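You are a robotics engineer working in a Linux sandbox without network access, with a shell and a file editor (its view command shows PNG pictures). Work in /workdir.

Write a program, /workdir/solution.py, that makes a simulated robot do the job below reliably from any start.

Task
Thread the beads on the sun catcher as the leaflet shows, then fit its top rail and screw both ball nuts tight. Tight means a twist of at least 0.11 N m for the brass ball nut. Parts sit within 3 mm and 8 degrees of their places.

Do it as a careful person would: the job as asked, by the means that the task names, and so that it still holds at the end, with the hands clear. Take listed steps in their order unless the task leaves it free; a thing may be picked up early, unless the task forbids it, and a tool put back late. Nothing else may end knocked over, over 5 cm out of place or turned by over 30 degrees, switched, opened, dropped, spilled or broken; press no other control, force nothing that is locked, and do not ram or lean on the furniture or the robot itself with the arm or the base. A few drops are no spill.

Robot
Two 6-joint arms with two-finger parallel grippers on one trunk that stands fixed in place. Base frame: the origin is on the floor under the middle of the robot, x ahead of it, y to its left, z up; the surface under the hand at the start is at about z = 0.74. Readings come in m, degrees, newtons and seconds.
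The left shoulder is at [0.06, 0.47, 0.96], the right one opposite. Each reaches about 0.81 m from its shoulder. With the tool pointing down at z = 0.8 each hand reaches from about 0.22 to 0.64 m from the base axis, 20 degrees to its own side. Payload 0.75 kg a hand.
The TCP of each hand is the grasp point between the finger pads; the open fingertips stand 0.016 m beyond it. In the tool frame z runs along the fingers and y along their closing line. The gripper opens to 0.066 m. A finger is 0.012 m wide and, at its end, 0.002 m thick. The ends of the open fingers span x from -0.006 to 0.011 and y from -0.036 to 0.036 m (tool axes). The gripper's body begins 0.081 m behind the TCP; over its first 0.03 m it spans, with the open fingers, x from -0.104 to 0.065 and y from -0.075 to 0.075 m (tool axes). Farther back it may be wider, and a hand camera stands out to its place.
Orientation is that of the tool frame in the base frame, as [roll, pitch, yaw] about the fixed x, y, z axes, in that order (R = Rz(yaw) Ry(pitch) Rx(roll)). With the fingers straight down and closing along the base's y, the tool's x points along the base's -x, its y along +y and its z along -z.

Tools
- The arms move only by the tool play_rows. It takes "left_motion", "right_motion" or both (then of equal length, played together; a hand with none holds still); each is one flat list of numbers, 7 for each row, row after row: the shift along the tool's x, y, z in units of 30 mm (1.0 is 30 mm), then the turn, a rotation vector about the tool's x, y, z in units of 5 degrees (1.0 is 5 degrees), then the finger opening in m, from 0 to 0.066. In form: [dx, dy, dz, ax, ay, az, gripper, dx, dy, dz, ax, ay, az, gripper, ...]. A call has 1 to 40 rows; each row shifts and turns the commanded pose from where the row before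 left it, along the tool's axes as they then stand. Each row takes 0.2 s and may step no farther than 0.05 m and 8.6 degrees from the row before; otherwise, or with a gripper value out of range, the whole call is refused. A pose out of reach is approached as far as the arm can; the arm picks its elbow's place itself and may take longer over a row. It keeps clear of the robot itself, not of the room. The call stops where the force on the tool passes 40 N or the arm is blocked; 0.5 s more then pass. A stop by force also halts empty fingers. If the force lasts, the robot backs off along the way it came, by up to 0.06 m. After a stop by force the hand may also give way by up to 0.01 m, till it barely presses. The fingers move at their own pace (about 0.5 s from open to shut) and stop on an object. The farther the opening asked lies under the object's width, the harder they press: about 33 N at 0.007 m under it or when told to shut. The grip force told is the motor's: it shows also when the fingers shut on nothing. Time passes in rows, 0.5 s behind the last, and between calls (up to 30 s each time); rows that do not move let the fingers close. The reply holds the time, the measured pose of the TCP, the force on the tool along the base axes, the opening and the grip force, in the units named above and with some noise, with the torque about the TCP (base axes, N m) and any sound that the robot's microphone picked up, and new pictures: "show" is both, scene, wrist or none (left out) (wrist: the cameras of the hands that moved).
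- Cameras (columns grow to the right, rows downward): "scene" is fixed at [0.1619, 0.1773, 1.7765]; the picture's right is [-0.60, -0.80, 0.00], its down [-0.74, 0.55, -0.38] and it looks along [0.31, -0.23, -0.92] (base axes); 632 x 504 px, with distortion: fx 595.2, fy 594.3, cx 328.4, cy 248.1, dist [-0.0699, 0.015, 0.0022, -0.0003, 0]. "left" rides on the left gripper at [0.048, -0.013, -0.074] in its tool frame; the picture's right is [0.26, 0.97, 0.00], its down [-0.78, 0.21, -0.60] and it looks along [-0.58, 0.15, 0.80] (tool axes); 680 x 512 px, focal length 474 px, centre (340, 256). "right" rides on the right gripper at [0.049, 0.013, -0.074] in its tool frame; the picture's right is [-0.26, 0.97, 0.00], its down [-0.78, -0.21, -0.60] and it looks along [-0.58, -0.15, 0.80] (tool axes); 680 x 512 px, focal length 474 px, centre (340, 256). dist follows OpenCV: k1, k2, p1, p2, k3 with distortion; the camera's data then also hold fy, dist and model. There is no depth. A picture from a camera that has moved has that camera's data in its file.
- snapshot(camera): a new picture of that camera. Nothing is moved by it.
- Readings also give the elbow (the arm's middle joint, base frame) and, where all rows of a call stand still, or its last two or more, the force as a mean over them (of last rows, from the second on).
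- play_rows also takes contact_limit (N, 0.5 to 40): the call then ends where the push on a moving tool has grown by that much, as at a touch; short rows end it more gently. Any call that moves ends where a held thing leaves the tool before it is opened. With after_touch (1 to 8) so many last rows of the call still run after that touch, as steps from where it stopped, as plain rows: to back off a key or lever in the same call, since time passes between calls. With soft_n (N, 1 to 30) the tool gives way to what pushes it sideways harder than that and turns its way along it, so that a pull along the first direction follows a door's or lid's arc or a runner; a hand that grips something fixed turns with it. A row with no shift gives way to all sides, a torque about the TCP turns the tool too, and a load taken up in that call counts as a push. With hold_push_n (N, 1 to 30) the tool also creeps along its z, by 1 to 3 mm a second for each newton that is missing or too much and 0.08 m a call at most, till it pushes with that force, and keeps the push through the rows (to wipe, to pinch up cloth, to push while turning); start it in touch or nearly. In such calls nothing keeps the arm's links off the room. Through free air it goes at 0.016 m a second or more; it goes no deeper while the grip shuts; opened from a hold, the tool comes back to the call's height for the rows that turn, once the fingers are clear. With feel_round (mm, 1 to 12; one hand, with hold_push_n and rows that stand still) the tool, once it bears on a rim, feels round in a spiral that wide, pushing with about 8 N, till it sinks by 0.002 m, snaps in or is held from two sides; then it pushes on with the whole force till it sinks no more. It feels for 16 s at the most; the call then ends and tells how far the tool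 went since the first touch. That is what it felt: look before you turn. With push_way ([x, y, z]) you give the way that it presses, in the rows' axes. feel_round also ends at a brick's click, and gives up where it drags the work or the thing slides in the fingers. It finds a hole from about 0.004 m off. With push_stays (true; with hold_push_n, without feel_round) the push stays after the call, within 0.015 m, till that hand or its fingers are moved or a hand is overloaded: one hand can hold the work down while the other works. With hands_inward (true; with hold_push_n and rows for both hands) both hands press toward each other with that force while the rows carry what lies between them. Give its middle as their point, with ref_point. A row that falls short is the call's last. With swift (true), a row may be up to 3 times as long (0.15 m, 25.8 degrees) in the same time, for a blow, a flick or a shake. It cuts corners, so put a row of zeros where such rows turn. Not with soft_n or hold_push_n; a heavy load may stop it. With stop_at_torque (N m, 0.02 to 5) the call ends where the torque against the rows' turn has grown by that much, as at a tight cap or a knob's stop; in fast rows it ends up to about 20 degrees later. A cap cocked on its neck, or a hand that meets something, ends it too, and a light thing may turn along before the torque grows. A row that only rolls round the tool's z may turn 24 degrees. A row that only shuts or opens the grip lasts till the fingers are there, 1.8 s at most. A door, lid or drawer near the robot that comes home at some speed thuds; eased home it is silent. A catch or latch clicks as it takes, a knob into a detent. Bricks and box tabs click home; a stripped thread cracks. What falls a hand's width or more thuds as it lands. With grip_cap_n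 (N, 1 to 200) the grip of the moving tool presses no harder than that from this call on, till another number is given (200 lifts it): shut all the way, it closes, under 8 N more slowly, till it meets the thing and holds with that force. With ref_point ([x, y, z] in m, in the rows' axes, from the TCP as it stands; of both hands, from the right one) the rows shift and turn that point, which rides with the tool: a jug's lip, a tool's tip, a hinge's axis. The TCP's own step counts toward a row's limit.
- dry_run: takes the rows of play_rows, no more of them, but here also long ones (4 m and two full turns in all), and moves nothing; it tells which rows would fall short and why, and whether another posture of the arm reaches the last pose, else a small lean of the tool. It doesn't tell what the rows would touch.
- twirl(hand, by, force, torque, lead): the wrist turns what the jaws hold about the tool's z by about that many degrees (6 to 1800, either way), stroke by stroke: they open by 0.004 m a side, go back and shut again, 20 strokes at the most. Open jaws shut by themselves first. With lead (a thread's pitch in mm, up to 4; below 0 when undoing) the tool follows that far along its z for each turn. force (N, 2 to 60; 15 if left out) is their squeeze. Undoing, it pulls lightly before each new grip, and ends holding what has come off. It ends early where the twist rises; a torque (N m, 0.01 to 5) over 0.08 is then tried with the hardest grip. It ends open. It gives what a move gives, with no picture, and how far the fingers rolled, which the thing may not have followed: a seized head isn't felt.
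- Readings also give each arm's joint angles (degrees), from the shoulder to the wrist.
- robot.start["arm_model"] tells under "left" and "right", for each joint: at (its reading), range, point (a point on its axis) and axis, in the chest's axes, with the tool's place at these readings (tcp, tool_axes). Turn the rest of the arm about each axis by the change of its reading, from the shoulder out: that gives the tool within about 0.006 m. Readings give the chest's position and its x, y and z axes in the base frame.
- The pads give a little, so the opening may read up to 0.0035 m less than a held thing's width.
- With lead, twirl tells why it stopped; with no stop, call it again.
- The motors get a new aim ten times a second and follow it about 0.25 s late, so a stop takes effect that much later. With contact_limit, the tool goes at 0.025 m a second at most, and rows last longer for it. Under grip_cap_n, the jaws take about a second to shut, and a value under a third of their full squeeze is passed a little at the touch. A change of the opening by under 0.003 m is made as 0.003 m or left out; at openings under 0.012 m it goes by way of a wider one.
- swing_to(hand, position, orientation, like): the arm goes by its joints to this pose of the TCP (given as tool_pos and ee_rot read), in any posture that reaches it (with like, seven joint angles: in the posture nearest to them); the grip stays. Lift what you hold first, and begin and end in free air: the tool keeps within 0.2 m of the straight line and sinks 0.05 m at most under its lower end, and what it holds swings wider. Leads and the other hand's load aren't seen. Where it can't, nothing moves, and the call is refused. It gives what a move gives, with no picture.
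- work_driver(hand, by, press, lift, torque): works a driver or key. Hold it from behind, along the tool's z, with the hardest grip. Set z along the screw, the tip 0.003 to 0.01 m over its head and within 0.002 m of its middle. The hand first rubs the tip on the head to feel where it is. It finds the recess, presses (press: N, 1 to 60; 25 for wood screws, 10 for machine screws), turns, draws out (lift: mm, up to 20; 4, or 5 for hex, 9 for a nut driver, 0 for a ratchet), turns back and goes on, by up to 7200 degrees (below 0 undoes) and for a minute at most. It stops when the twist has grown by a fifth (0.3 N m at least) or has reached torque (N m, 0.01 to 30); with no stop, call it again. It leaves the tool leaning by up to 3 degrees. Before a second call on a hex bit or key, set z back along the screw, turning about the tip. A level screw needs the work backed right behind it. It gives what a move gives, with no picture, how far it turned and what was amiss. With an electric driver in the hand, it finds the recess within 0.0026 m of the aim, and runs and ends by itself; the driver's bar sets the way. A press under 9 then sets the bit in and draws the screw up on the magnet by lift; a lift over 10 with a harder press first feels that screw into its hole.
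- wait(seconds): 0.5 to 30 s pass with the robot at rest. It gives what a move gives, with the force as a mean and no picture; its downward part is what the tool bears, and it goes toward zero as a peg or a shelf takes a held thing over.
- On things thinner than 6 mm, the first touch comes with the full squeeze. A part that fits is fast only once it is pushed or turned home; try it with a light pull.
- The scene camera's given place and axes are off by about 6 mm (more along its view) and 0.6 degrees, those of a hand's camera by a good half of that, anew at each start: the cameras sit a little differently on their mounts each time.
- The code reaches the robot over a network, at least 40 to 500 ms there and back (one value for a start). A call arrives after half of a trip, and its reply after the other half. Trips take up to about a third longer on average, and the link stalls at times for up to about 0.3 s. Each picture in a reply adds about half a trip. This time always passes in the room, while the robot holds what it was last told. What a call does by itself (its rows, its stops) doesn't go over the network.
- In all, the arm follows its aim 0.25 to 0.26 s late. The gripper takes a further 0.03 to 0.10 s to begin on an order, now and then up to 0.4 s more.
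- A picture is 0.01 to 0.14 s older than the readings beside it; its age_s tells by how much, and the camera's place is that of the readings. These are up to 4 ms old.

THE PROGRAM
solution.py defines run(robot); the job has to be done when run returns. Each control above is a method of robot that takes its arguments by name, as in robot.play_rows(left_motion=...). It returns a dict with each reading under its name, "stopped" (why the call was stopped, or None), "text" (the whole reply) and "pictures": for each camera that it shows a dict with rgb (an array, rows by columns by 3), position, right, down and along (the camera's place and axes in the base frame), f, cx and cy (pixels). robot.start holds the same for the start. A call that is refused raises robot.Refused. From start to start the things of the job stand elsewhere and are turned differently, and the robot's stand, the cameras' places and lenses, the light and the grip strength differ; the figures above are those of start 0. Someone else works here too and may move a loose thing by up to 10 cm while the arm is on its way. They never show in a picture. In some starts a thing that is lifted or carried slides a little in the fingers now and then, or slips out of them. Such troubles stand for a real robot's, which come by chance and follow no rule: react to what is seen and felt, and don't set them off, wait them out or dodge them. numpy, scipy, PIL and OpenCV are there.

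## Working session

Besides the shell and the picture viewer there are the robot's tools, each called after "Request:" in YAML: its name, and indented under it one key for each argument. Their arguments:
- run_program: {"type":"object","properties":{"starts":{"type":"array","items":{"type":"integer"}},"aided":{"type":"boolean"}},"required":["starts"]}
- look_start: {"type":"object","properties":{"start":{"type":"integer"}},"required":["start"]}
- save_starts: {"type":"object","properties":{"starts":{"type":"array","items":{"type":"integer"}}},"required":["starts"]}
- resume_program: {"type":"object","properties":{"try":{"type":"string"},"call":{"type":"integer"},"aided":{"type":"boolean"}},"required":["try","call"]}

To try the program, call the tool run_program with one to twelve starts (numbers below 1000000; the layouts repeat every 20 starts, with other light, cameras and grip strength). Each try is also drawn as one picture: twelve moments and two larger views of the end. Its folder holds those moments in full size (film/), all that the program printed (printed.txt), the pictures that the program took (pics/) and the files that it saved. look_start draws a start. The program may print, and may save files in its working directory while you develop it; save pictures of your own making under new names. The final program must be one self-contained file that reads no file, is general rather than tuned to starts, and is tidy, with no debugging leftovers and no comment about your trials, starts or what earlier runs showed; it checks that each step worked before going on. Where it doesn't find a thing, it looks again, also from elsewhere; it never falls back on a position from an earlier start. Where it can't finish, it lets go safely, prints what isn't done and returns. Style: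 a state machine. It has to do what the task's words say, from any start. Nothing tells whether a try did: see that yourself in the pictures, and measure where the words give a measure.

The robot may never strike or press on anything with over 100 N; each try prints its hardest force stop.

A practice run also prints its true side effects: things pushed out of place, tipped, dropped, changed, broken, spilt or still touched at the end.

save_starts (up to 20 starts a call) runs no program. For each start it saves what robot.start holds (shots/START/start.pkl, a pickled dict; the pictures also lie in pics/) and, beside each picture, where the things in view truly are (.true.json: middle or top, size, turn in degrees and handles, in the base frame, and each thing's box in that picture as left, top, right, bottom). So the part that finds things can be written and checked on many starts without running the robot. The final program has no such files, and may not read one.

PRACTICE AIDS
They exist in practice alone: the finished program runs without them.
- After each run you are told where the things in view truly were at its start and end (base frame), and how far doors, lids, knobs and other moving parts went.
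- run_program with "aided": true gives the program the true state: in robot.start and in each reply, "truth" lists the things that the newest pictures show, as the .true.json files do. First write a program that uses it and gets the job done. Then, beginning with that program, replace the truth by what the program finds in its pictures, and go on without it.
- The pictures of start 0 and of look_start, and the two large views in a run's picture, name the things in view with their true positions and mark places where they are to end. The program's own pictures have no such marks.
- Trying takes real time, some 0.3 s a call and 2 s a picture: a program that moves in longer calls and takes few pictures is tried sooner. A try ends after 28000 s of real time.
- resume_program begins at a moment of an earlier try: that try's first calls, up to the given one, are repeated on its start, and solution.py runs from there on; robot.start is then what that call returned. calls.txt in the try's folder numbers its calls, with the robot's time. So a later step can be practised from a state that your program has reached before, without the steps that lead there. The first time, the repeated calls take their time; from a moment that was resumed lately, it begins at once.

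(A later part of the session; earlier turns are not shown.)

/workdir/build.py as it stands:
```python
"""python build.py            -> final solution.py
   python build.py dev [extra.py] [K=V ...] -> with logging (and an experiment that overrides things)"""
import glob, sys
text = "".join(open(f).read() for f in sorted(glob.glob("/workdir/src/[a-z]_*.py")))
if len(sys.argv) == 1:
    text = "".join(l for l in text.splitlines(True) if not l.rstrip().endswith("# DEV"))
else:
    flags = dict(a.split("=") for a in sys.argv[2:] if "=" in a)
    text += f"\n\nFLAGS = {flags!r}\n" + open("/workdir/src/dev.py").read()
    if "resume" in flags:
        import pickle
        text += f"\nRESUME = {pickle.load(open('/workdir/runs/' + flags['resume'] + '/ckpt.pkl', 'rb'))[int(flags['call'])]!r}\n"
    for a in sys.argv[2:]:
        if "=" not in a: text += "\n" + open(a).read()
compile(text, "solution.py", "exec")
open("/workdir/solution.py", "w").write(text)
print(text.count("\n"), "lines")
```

View /workdir/tmp/l1.png

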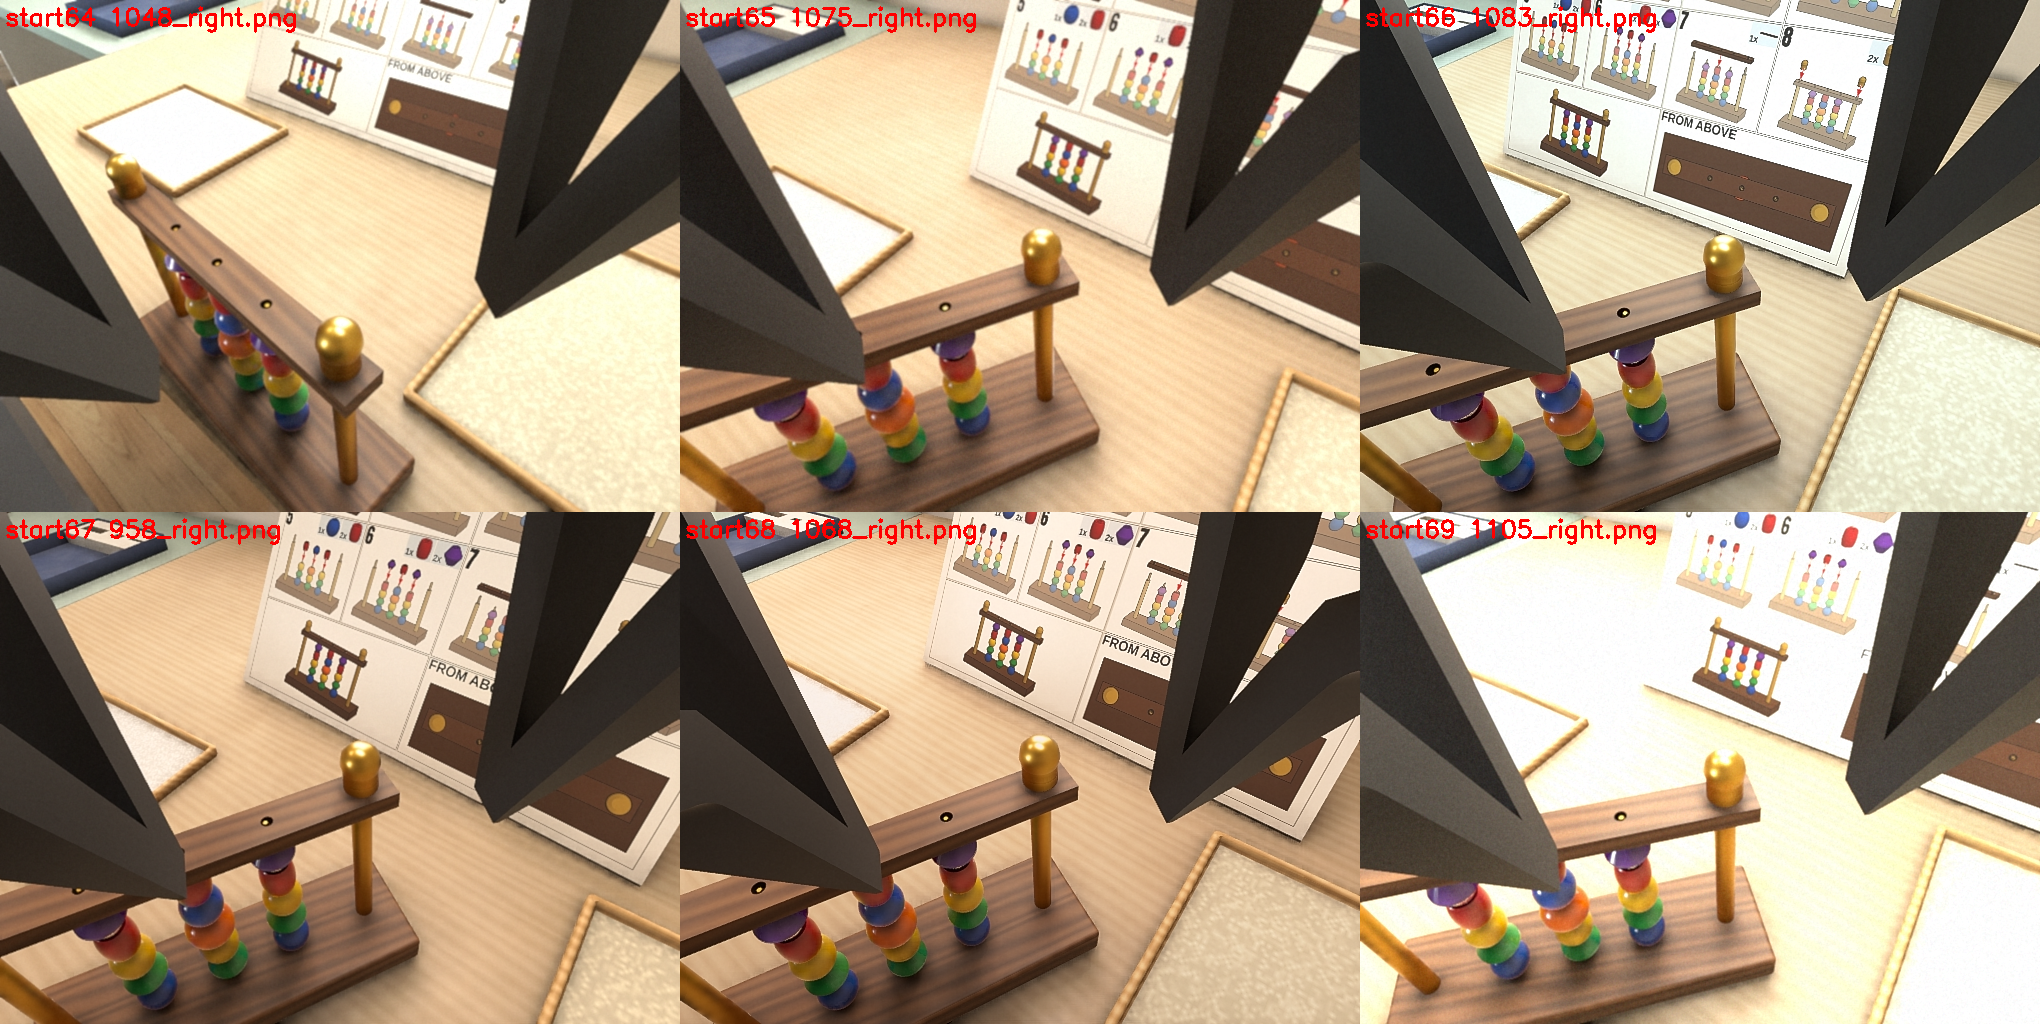

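View /workdir/tmp/l2.png

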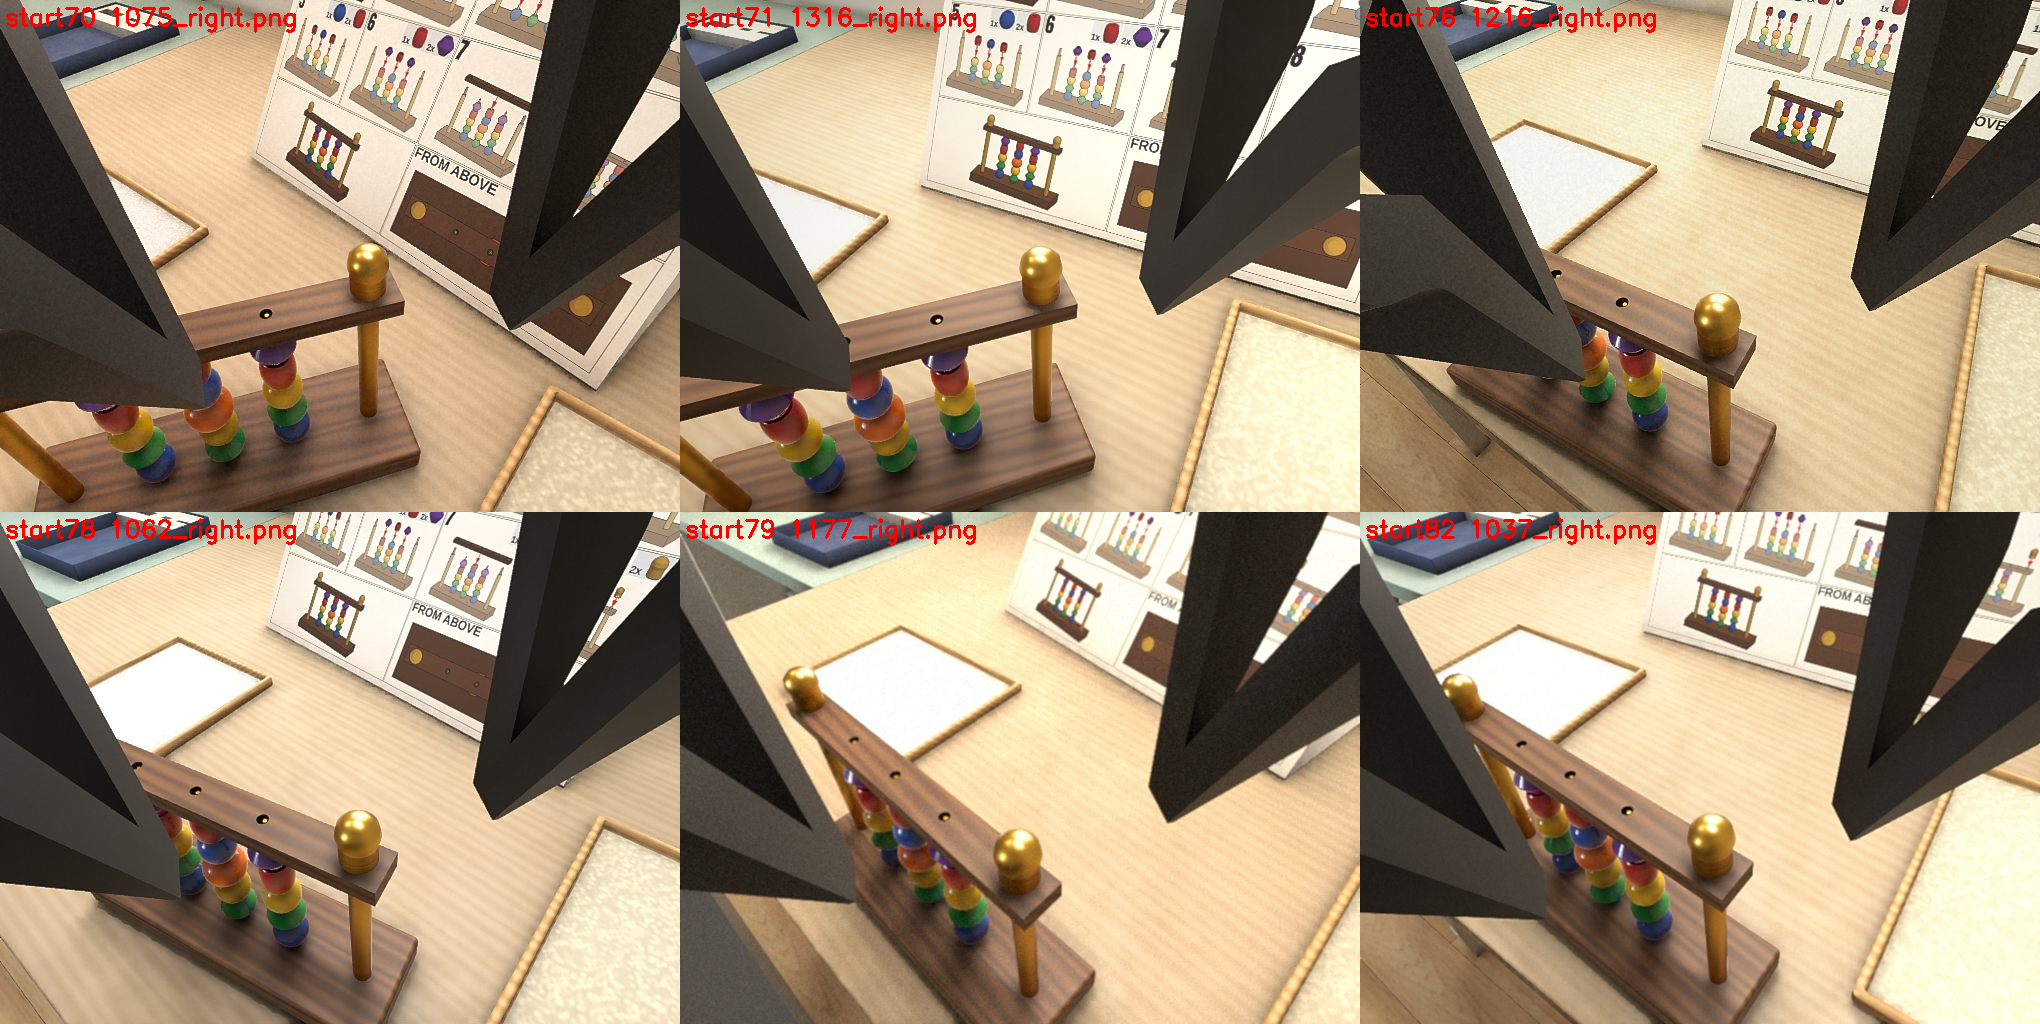

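```bash
cd /workdir && cp -r src tmp/src_040 && python build.py && wc -l solution.py && grep -nE "DEV|note\(|pickle|open\(|truth" solution.py; awk 'length>120' solution.py | wc -l; python -m py_compile solution.py && echo ok; python -m pyflakes solution.py 2>&1 | head
```

```text
2293 lines
2293 solution.py
0
ok
python3.13: No module named pyflakes
```

```bash
cd /workdir && sed -n 1,520p solution.py
```

```text
"""Assembles the bead sun catcher: beads, top rail and both ball nuts.

Both arms first calibrate themselves on the sun catcher's frame. From then on
every part is located by fitting its outline to the hand cameras' pictures, on
the table and again in the fingers. A state machine (class Job) does the steps
of the leaflet in order and checks each one before it goes on.

Lengths are in metres unless marked MM, angles in degrees.
"""
from collections import Counter, namedtuple
from contextlib import contextmanager
from functools import lru_cache

import cv2
import numpy as np
from scipy.spatial import ConvexHull
from scipy.spatial.distance import cdist
from scipy.spatial.transform import Rotation

MM = 1e-3
UP = np.array([0.0, 0.0, 1.0])
TABLE = 0.74
FELT = TABLE + 5 * MM
SAFE = 0.945  # A tool at this height clears the frame, also with a part in its fingers.

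# The leaflet's layers from the bottom up, as colours on the three rods.
PATTERN = (("blue", "green", "blue"),
           ("green", "yellow", "green"),
           ("yellow", "orange", "yellow"),
           ("red", "blue", "red"),
           ("purple", "red", "purple"))


class Trouble(Exception):
    """A step did not work as expected."""


# ---------------------------------------------------------------- geometry

def turn_y(angle):
    c, s = np.cos(np.radians(angle)), np.sin(np.radians(angle))
    return np.array([[c, 0, s], [0, 1, 0], [-s, 0, c]])


def turn_z(angle):
    c, s = np.cos(np.radians(angle)), np.sin(np.radians(angle))
    return np.array([[c, -s, 0], [s, c, 0], [0, 0, 1]])


def turn(vector):
    return cv2.Rodrigues(np.radians(np.asarray(vector, float)))[0]


def turn_of(matrix):
    return Rotation.from_matrix(matrix).as_rotvec(degrees=True)


def unit(vector):
    return vector / max(np.linalg.norm(vector), 1e-12)


def length(vector):
    return np.linalg.norm(vector, axis=-1)


def angle_between(a, b):
    return np.degrees(np.arccos(np.clip(unit(a) @ unit(b), -1, 1)))


def heading(vector):
    return np.degrees(np.arctan2(vector[1], vector[0]))


def wrap(angle, period=360):
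    return (angle + period / 2) % period - period / 2


def swing(a, b):
    """The least turn that takes direction a to direction b."""
    axis = np.cross(a, b)
    if length(axis) < 1e-9:
        axis = np.cross(a, [0.6, 0.8, 0.0])
    return turn(unit(axis) * angle_between(a, b))


def pointing(azimuth, tilt=0.0):
    """Tool axes with the fingers down, then raised by tilt toward azimuth."""
    return turn_z(azimuth) @ turn_y(-tilt) @ np.diag([-1.0, 1.0, -1.0])


class Pose(namedtuple("Pose", "p R")):
    """A place p and axes R (as columns)."""

    def out(self, points):
        return np.asarray(points) @ self.R.T + self.p

    def into(self, points):
        return (np.asarray(points) - self.p) @ self.R

    def __matmul__(self, other):
        return Pose(self.out(other.p), self.R @ other.R)

    def inverse(self):
        return Pose(-self.p @ self.R, self.R.T)

    def shifted(self, by):
        return Pose(self.p + by, self.R)

    def backed(self, distance):
        return self.shifted(-self.R[:, 2] * distance)

    def nudged(self, step):
        """Turned by step[:3] about its own origin and shifted by step[3:] mm."""
        return Pose(self.p + step[3:] * MM, turn(step[:3]) @ self.R)

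    def step_to(self, other):
        return np.r_[turn_of(other.R @ self.R.T), (other.p - self.p) / MM]

    def is_near(self, other, distance, angle):
        step = self.step_to(other)
        return length(step[:3]) < angle and length(step[3:]) * MM < distance

    @property
    def axis(self):
        return self.R[:, 2]


def upright(point, yaw=0.0):
    return Pose(np.array(point, float), turn_z(yaw))


def spread(turns, shifts, axes=np.eye(3)):
    """Covariance of a pose step from deviations (degrees, mm) along axes."""
    basis = np.kron(np.eye(2), axes)
    return basis @ np.diag(np.r_[np.broadcast_to(turns, 3), np.broadcast_to(shifts, 3)] ** 2.0) @ basis.T


class Linkage:
    """Closed-form kinematics of one arm."""

    UPPER = np.array([0.0595, 0.0, 0.3])
    FORE = 0.3
    HAND = 0.1998

    def __init__(self, model, chest):
        self.shoulder = np.array(model["point"][1]) + chest
        self.sense = np.sign(model["axis"][0][2])

    def forward(self, q):
        R = turn_z(self.sense * q[0]) @ turn_y(q[1])
        p = self.shoulder + R @ self.UPPER
        R = R @ turn_y(q[2])
        p = p + R[:, 2] * self.FORE
        R = R @ turn_z(self.sense * q[3]) @ turn_y(q[4]) @ turn_z(self.sense * q[5])
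        return Pose(p + R[:, 2] * self.HAND, R)

    def inverse(self, pose):
        """Joint angles for a pose; beyond reach, those of the stretched arm."""
        wrist = pose.p - pose.axis * self.HAND - self.shoulder
        upper = length(self.UPPER)
        crank = np.arctan2(self.UPPER[0], self.UPPER[2])
        cosine = (wrist @ wrist - upper ** 2 - self.FORE ** 2) / (2 * upper * self.FORE)
        bend = np.arccos(np.clip(cosine, -1, 1))
        lean = (np.arctan2(np.hypot(wrist[0], wrist[1]), wrist[2]) - crank
                - np.arctan2(self.FORE * np.sin(bend), upper + self.FORE * np.cos(bend)))
        waist, lean, elbow = heading(wrist), np.degrees(lean), np.degrees(bend + crank)
        M = (turn_z(waist) @ turn_y(lean + elbow)).T @ pose.R
        return np.array([self.sense * waist, lean, elbow, self.sense * heading(M[:, 2]),
                         angle_between(M[:, 2], UP), self.sense * heading([-M[2, 0], M[2, 1]])])


# ------------------------------------------------------------------ shapes

# A convex piece of a thing. tone: the mix of R, G, B that is higher on it than around it.
# hides: it covers other outlines. trust: its outline counts only above this z.
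# sight: it shows only while the z of the direction to the eye is between these.
# mark: it lies on another piece, which doesn't hide it.
Solid = namedtuple("Solid", "points tone hides trust sight mark", defaults=(True, -1.0, (-2, 2), False))

TONES = {"brass": (0.3, 0.7, -1.25), "walnut": (0.45, -1.1, 0.0), "dark": (-0.4, -0.4, -0.2),
         "light": (0.3, 0.7, -0.2),
         "blue": (-1.0, 0.0, 1.0), "green": (-1.0, 1.2, -0.2), "purple": (0.2, -1.2, 1.0),
         "red": (1.0, -1.15, 0.0), "orange": (1.0, -0.6, -0.6), "yellow": (0.5, 0.5, -1.2)}


def lathe(profile, x=0.0, count=32):
    """Points of a body turned about z from (radius, z) pairs in mm."""
    a = np.arange(count) * 2 * np.pi / count
    return np.vstack([np.c_[x + r * np.cos(a), r * np.sin(a), np.full(count, z)] for r, z in profile]) * MM


def slab(size, middle_z, rounding):
    """Points of a box with rounded edges, from measures in mm."""
    a, e = np.meshgrid(*[np.linspace(0, np.pi / 2, 4)] * 2)
    corner = np.c_[(np.cos(e) * np.cos(a)).ravel(), (np.cos(e) * np.sin(a)).ravel(), np.sin(e).ravel()]
    corner = corner * rounding + np.array(size) / 2 - rounding
    signs = [(x, y, z) for x in (1, -1) for y in (1, -1) for z in (1, -1)]
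    return (np.vstack([corner * s for s in signs]) + [0, 0, middle_z]) * MM


# The frame, in mm from the middle of its underside; x runs along its row of rods.
BASE = (220, 70, 22)
RODS, ROD_TOP = (-40, 0, 40), 132.2
POSTS, SHOULDER, STUD_TOP = (-88, 88), 124.7, 143.3
ROD_HOLD = ROD_TOP - 12  # The frame is carried by its middle rod at this height.


def stud_shape(x, foot, tone):
    return Solid(lathe([(2.8, foot), (2.8, STUD_TOP - 1.45), (1.73, STUD_TOP)], x), TONES[tone])


FRAME = ([Solid(slab(BASE, 11, 3.6), TONES["walnut"], False, 8 * MM)]
         + [Solid(lathe([(1.74, 22), (1.74, ROD_TOP - 2.2), (1.06, ROD_TOP)], x, 16), TONES["brass"]) for x in RODS]
         + [Solid(lathe([(5.16, 22), (5.16, SHOULDER)], x), TONES["brass"]) for x in POSTS]
         + [stud_shape(x, SHOULDER, "brass") for x in POSTS])


def finger_shape(opening, back=-14.0):
    """Both fingers in the tool's axes, from their tips to z = back (mm)."""
    tip = np.array([[x, y, 15.8] for x in (-1.34, 8.65) for y in (-0.06, 1.52)])
    root = np.array([[x, y, -14.0] for x in (-11.0, 14.2) for y in (2.4, 15.9)])
    root = tip + (root - tip) * (15.8 - back) / 29.8
    points = np.vstack([tip, root]) * MM + [0, opening / 2, 0]
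    return [Solid(points * [1, side, 1], TONES["dark"], True, -8 * MM) for side in (1, -1)]


def hole_marks(radius, z, tone, x=0.0):
    """A hole's mouth, facing up if z is positive. It is dark, but seen straight down its wall may mirror the floor."""
    tone, dark = np.array(tone), np.array(TONES["dark"])
    looks = [(0.7 * dark - 0.5 * tone, (0.25, 0.94), radius), (-tone if tone.any() else dark, (0.94, 2), radius + 0.12)]
    return [Solid(lathe([(r, z)], x, 24), tuple(look), False, sight=sorted(np.sign(z) * np.array(sight)), mark=True)
            for look, sight, r in looks]


def bead_shape(colour, profile):
    """A bead about its middle, from the profile of its upper half. A bicone's grazed faces only mirror the floor."""
    tone, halves = TONES[colour], [lathe([(r, side * z) for r, z in profile], count=48) for side in (1, -1)]
    body = [Solid(np.vstack(halves), tone)]
    if profile is BICONE:
        pieces, sights = [body[0].points * [0.96, 0.96, 1], *halves], ((-0.5, 0.5), (0.5, 2), (-2, -0.5))
        body = [Solid(points, tone, False, sight=sight) for points, sight in zip(pieces, sights)]
    return body + hole_marks(2.56, 9.1, tone) + hole_marks(2.56, -9.1, tone)


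def arc(radius, height, low, high, middle=0.0):
    """A profile along an ellipse about z = middle."""
    angles = np.linspace(np.arcsin((low - middle) / height), np.arcsin((high - middle) / height), 12)
    return [(radius * np.cos(a), middle + height * np.sin(a)) for a in angles]


# The loose parts about their middles. Beads and nuts have z along their holes, the rail has x along its length.
BALL = arc(10.6, 11.3, 0, 9.9)
BICONE = [(11.38, -0.8), (11.38, 0.8), (5.1, 9.9)]
BARREL = [(9.17 - 1.83 * (z / 9.9) ** 2, z) for z in np.linspace(0, 9.9, 6)]
RAIL = (204, 22, 10)
SHAPES = {"blue": bead_shape("blue", BALL), "yellow": bead_shape("yellow", BALL),
          "orange": bead_shape("orange", arc(12.67, 11.04, 0, 9.9)), "red": bead_shape("red", BARREL),
          "green": bead_shape("green", BICONE), "purple": bead_shape("purple", BICONE),
          "nut": [Solid(lathe(arc(9.1, 9.11, -2, 12.6, 3.5), count=48), TONES["brass"]),
                  Solid(lathe([(7.6, -12.65), (8.2, -12.05), (8.2, 0)], count=48), TONES["brass"]),
                  *hole_marks(3.14, -12.15, TONES["brass"])],
          "rail": [Solid(slab(RAIL, 0, 1.5), TONES["walnut"], True, -3 * MM)]
          + [mark for x in POSTS + RODS for mark in hole_marks(3.47 if x in POSTS else 2.76, 5, (0, 0, 0), x)]}

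# The leaflet's stages. Each step puts a part's middle at x and z of the frame, in mm.
# A nut is first started on its stud; "twist" then runs it down and tightens it.
Step = namedtuple("Step", "kind x z")
BEAD, NUT = 19.8, 25.3
RAIL_TOP = SHOULDER + RAIL[2]
STAGES = ([[Step(colour, x, BASE[2] + BEAD * (layer + 0.5)) for x, colour in zip(RODS, colours)]
           for layer, colours in enumerate(PATTERN)]
          + [[Step("rail", 0, RAIL_TOP - RAIL[2] / 2)],
             [Step("nut", x, STUD_TOP - 3 + NUT / 2) for x in POSTS],
             [Step("twist", x, RAIL_TOP + NUT / 2) for x in POSTS]])


# ------------------------------------------------------------------ vision

class View:
    """One picture of a hand camera, with the camera's and the tool's pose."""

    def __init__(self, arm, picture):
        self.arm, self.joints, self.opening = arm, arm.joints, arm.opening
        self.rgb = np.ascontiguousarray(picture["rgb"])
        self.image = self.rgb.astype(np.float32)
        self.size = np.array(self.rgb.shape[1::-1])
        self.focal = picture["f"]
        self.centre = np.array([picture["cx"], picture["cy"]]) - 0.5
        self.locate()
        self.blocked = np.zeros(self.rgb.shape[:2], np.uint8)
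        for finger in finger_shape(self.opening, -52):
            self.block(self.tool.out(finger.points))
        for side in (1, -1):
            knuckle = slab((50, 50, 20), -52, 0) + [-2 * MM, side * (self.opening / 2 + 31 * MM), 0]
            self.block(self.tool.out(knuckle))

    def locate(self):
        """Takes the poses from the arm's calibration as it now stands."""
        self.tool = self.arm.tool_at(self.joints)
        self.camera = self.tool @ self.arm.mount()

    def paint(self, layer, points, margin):
        """Marks the picture of a convex body in a layer."""
        hull = cv2.convexHull(np.clip(self.project(points), -5000, 5000).astype(np.float32)).round().astype(np.int32)
        cv2.fillConvexPoly(layer, hull, 1)
        cv2.polylines(layer, [hull], True, 1, 2 * margin + 1)

    def block(self, points, margin=2):
        """Marks the picture of a convex body as hidden."""
        self.paint(self.blocked, points, margin)

    def project(self, points):
        local = self.camera.into(points)
        return local[..., :2] / np.maximum(local[..., 2:], 2 * MM) * self.focal + self.centre

    def sample(self, layer, pixels):
        """A layer's values at an array of pixels."""
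        shape = pixels.shape[:-1]
        grid = pixels.reshape(-1, shape[-1], 2).astype(np.float32)
        values = cv2.remap(layer, grid, None, cv2.INTER_LINEAR, borderMode=cv2.BORDER_REPLICATE)
        return values.reshape(shape + layer.shape[2:])

    def table_colour(self):
        """The colour that the table's wood has in this picture."""
        colours = self.image[::6, ::6][self.blocked[::6, ::6] == 0]
        r, g, b = colours.T
        wood = colours[(g > 0.78 * r) & (g < r) & (b > 0.65 * g) & (b < 0.92 * g) & (g > 100)]
        return np.median(wood, axis=0) if len(wood) > 100 else np.array([205.0, 180.0, 145.0])

    def grain(self, boxes, yaw):
        """The heading, near a yaw, of the level edges and wood grain on some boxes whose place is roughly known."""
        area = np.zeros_like(self.blocked)
        for points in boxes:
            self.paint(area, points, 7)
        area = area > cv2.dilate(self.blocked, np.ones((15, 15)))
        grey = cv2.GaussianBlur(self.image[..., 1], (0, 0), 1.2)
        slopes = np.c_[cv2.Scharr(grey, -1, 1, 0)[area], cv2.Scharr(grey, -1, 0, 1)[area]]
        rays = (np.argwhere(area)[:, ::-1] - self.centre) / self.focal
        normals = np.c_[slopes, -np.sum(slopes * rays, axis=1)] @ self.camera.R.T
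        angles = wrap(np.degrees(np.arctan2(normals[:, 1], normals[:, 0])) - yaw, 90)
        votes, edges = np.histogram(angles, 360, (-45, 45), weights=length(slopes))
        turns = np.arange(-15, 15.1, 0.25)
        return yaw + turns[np.argmax(np.exp(-0.5 * ((edges[1:] - turns[:, None]) / 2.5) ** 2) @ votes)]

    def shows(self, pixels):
        """Which pixels lie in the picture and aren't hidden."""
        inside = np.all((pixels > 2) & (pixels < self.size - 3), axis=-1)
        at = np.clip(pixels.round(), 0, self.size - 1).astype(int)
        return inside & (self.blocked[at[..., 1], at[..., 0]] == 0)


Outline = namedtuple("Outline", "points pixels normals piece")
Fit = namedtuple("Fit", "pose info found expected")


def outline_of(view, shape, pose, gap):
    """Samples, gap pixels apart, of the edges that a shape should show in a view."""
    eye = pose.into(view.camera.p)
    parts, hulls = [], {}
    for index, solid in enumerate(shape):
        if not solid.sight[0] < unit(eye - solid.points.mean(axis=0))[2] <= solid.sight[1]:
            continue
        points = solid.points
        depth = view.camera.into(pose.out(points))[:, 2]
        if depth.max() < 20 * MM:
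            continue
        if depth.min() < 10 * MM:
            near, far = depth < 10 * MM, np.argmax(depth)
            share = (10 * MM - depth[near]) / (depth[far] - depth[near])
            points = points.copy()
            points[near] += (points[far] - points[near]) * share[:, None]
            depth = np.maximum(depth, 10 * MM)
        pixels = view.project(pose.out(points))
        corners = cv2.convexHull(pixels.astype(np.float32), returnPoints=False)[:, 0]
        following = np.roll(corners, -1)
        sides = pixels[following] - pixels[corners]
        spans = np.maximum(length(sides), 1e-9)
        normals = np.c_[sides[:, 1], -sides[:, 0]] / spans[:, None]
        if solid.hides:
            hulls[index] = normals, np.sum(pixels[corners] * normals, axis=1), depth.min()
        run = np.r_[0, np.cumsum(spans)]
        marks = np.arange(gap / 2, run[-1], gap)
        k = np.searchsorted(run, marks) - 1
        share = (marks - run[k]) / spans[k]
        a, b = corners[k], following[k]
        deep = share * depth[a] / (share * depth[a] + (1 - share) * depth[b])
        spots = points[a] + (points[b] - points[a]) * deep[:, None]
        rows = np.c_[spots, pixels[a] + sides[k] * share[:, None], normals[k], np.full(len(k), index)]
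        parts.append(rows[spots[:, 2] > solid.trust])
    rows = np.vstack(parts) if parts else np.zeros((0, 8))
    rows = rows[view.shows(rows[:, 3:5])]
    flat = np.array([solid.mark for solid in shape])
    for index, (normals, offsets, nearest) in hulls.items():
        outside = np.max(rows[:, 3:5] @ normals.T - offsets, axis=1) > 2.5
        in_front = view.camera.into(pose.out(rows[:, :3]))[:, 2] < nearest
        rows = rows[outside | in_front | (rows[:, 7] == index) | flat[rows[:, 7].astype(int)]]
    return Outline(rows[:, :3], rows[:, 3:5], rows[:, 5:7], rows[:, 7].astype(int))


def find_edges(view, shape, outline, reach):
    """The best edge within reach pixels of each sample, and its weight."""
    steps = np.arange(-reach - 3, reach + 3.01, 0.5)
    along = outline.normals[:, ::-1] * [-1, 1]
    line = outline.pixels[:, None] + outline.normals[:, None] * steps[:, None]
    colours = sum(view.sample(view.image, line + along[:, None] * side) for side in (-1.2, 0, 1.2)) / 3
    tones = np.array([solid.tone for solid in shape])[outline.piece]
    kernel = np.array([[0.35, 0.8, 1, 0.7, 0, -0.7, -1, -0.8, -0.35]]) / 2.85
    fall = cv2.filter2D(np.einsum("nsc,nc->ns", colours, tones), -1, kernel)[:, 5:-5]
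    steps = steps[5:-5]
    best = np.argmax(fall[:, 1:-1] * np.exp(-0.5 * (steps[1:-1] / reach) ** 2), axis=1) + 1
    before, peak, after = (fall[np.arange(len(best)), best + k] for k in (-1, 0, 1))
    offset = steps[best] + 0.25 * np.clip((before - after) / np.minimum(before - 2 * peak + after, -1e-6), -1, 1)
    edges = outline.pixels + outline.normals * offset[:, None]
    good = (peak >= before) & (peak >= after) & (peak > 8) & view.shows(edges)
    return edges, good * np.clip(peak / 30, 0, 1)


def fit_shape(view, shape, prior, covariance, reaches, start=None, gap=4.0):
    """Fits a shape's pose to the edges in a view, given a prior pose and its covariance.

    found and expected count, per piece, the samples that met an edge and those in view.
    A seventh unknown lets all edges lie a little outside or inside the outline.
    """
    stiffness = np.zeros((7, 7))
    stiffness[:6, :6], stiffness[6, 6] = np.linalg.inv(covariance), 1 / 0.3 ** 2
    step = np.r_[prior.step_to(start) if start else np.zeros(6), 0.0]
    for reach in reaches:
        outline = outline_of(view, shape, prior.nudged(step[:6]), gap)
        if not len(outline.piece):
            return Fit(prior, np.zeros((6, 6)), *np.zeros((2, len(shape))))
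        edges, weights = find_edges(view, shape, outline, reach)
        for round_ in range(4):
            pose = prior.nudged(step[:6])
            scale = max(0.7, reach / (1.5 + 1.3 * round_))
            points = pose.out(outline.points)
            local = view.camera.into(points)
            miss = np.sum((view.project(points) - edges) * outline.normals, axis=1) + step[6]
            slope = np.c_[outline.normals, -np.sum(outline.normals * local[:, :2], axis=1) / local[:, 2]]
            slope = slope * (view.focal / local[:, 2:]) @ view.camera.R.T
            rates = np.c_[np.radians(np.cross(points - pose.p, slope)), slope * MM, np.ones(len(miss))]
            weight = weights / (1 + (miss / scale) ** 2) ** 2 / (1.5 * scale) ** 2
            info = rates.T @ (rates * weight[:, None])
            step -= np.linalg.solve(info + stiffness, rates.T @ (weight * miss) + stiffness @ step)
    info = info[:6, :6] - np.outer(info[:6, 6], info[6, :6]) / (info[6, 6] + stiffness[6, 6])
    found = np.bincount(outline.piece, (weights > 0) & (abs(miss) < 1.3), len(shape))
    return Fit(prior.nudged(step[:6]), info, found, np.bincount(outline.piece, minlength=len(shape)))


def support(fit, pieces=slice(None), least=12):
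    """The share of a fit's visible outline that lies on edges."""
    return fit.found[pieces].sum() / max(fit.expected[pieces].sum(), least)


def level_grid(x_range, y_range, z, cell):
    x, y = np.meshgrid(np.arange(*x_range, cell), np.arange(*y_range, cell), indexing="ij")
    return np.stack([x, y, np.full_like(x, z)], axis=-1)


def box_kernel(size, yaw, cell, extent):
    """A picture of a rectangle of this size, turned by yaw, with soft edges."""
    n = int(extent / cell)
    offsets = level_grid((-n, n + 1), (-n, n + 1), 0.0, 1.0) * cell @ turn_z(yaw)
    depth = np.min(np.array(size) / 2 - abs(offsets[..., :2]), axis=-1)
    return np.clip(depth / cell + 0.5, 0, 1).astype(np.float32)


class Plan:
    """What some views show at one height, as seen from above. Colours are told in shares of the table's."""

    # Lowest and highest hue, least saturation and least brightness.
    PAINTS = {"red": (-14, 13, 0.33, 0.45), "orange": (17, 31, 0.62, 0.62), "gold": (35, 58, 0.52, 0.3),
              "green": (90, 160, 0.25, 0.15), "blue": (200, 245, 0.3, 0.15), "purple": (255, 305, 0.22, 0.15)}

    def __init__(self, views, z, cell=2 * MM, x_range=(0.14, 0.78), y_range=(-0.66, 0.52)):
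        self.cell, self.grid = cell, level_grid(x_range, y_range, z, cell)
        pixels = [view.project(self.grid) for view in views]
        self.shown = np.array([view.shows(at) for view, at in zip(views, pixels)])
        self.seen = self.shown.any(axis=0)
        colours = np.float32([view.sample(cv2.GaussianBlur(view.image, (0, 0), 1.0), at) / view.table_colour()
                              for view, at in zip(views, pixels)])
        self.r, self.g, self.b = np.moveaxis(colours, -1, 0)
        hsv = [cv2.cvtColor(layer * np.float32([0.8, 0.7, 0.55]), cv2.COLOR_RGB2HSV) for layer in colours]
        hue, self.saturation, self.value = np.moveaxis(hsv, -1, 0)
        self.hue = (hue + 30) % 360 - 30

    def share(self, masks):
        """For each cell, the share of the views that show it in which it is masked."""
        return np.float32((masks & self.shown).sum(axis=0) / np.maximum(self.shown.sum(axis=0), 1))

    @property
    def walnut(self):
        r, g, b = self.r, self.g, self.b
        return (g < 0.76) & (r > 1.07 * g) & (r < 1.7 * g) & (b > 0.7 * g) & (r > 0.2)

    def painted(self, paint):
        low, high, saturation, value = self.PAINTS[paint]
        return self.shown & (self.hue > low) & (self.hue < high) & (self.saturation > saturation) & (self.value > value)

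    def density(self, paint):
        """How much of a bead-sized patch around each cell has this paint."""
        return cv2.GaussianBlur(self.share(self.painted(paint)), (0, 0), 6 * MM / self.cell)

    def boxes(self, masks, size, yaws, rim, count=1, least=0.55):
        """The likeliest poses of a rectangle that the masks fill, with none of them in a rim around it."""
        evidence = (2 * self.share(masks) - 1) * self.seen
        extent = length(np.add(size, 2 * rim)) / 2
        scores = []
        for yaw in yaws:
            inner = box_kernel(size, yaw, self.cell, extent)
            band = box_kernel(np.add(size, 2 * rim), yaw, self.cell, extent) - inner
            scores.append(cv2.filter2D(evidence, -1, inner / inner.sum() - 0.6 * band / band.sum(),
                                       borderType=cv2.BORDER_CONSTANT))
        scores, poses = np.array(scores), []
        while len(poses) < count and scores.max() > least:
            k, i, j = np.unravel_index(np.argmax(scores), scores.shape)
            poses.append(upright(self.grid[i, j], yaws[k]))
            scores[:, length(self.grid - self.grid[i, j]) < 0.06] = 0
        return poses
```

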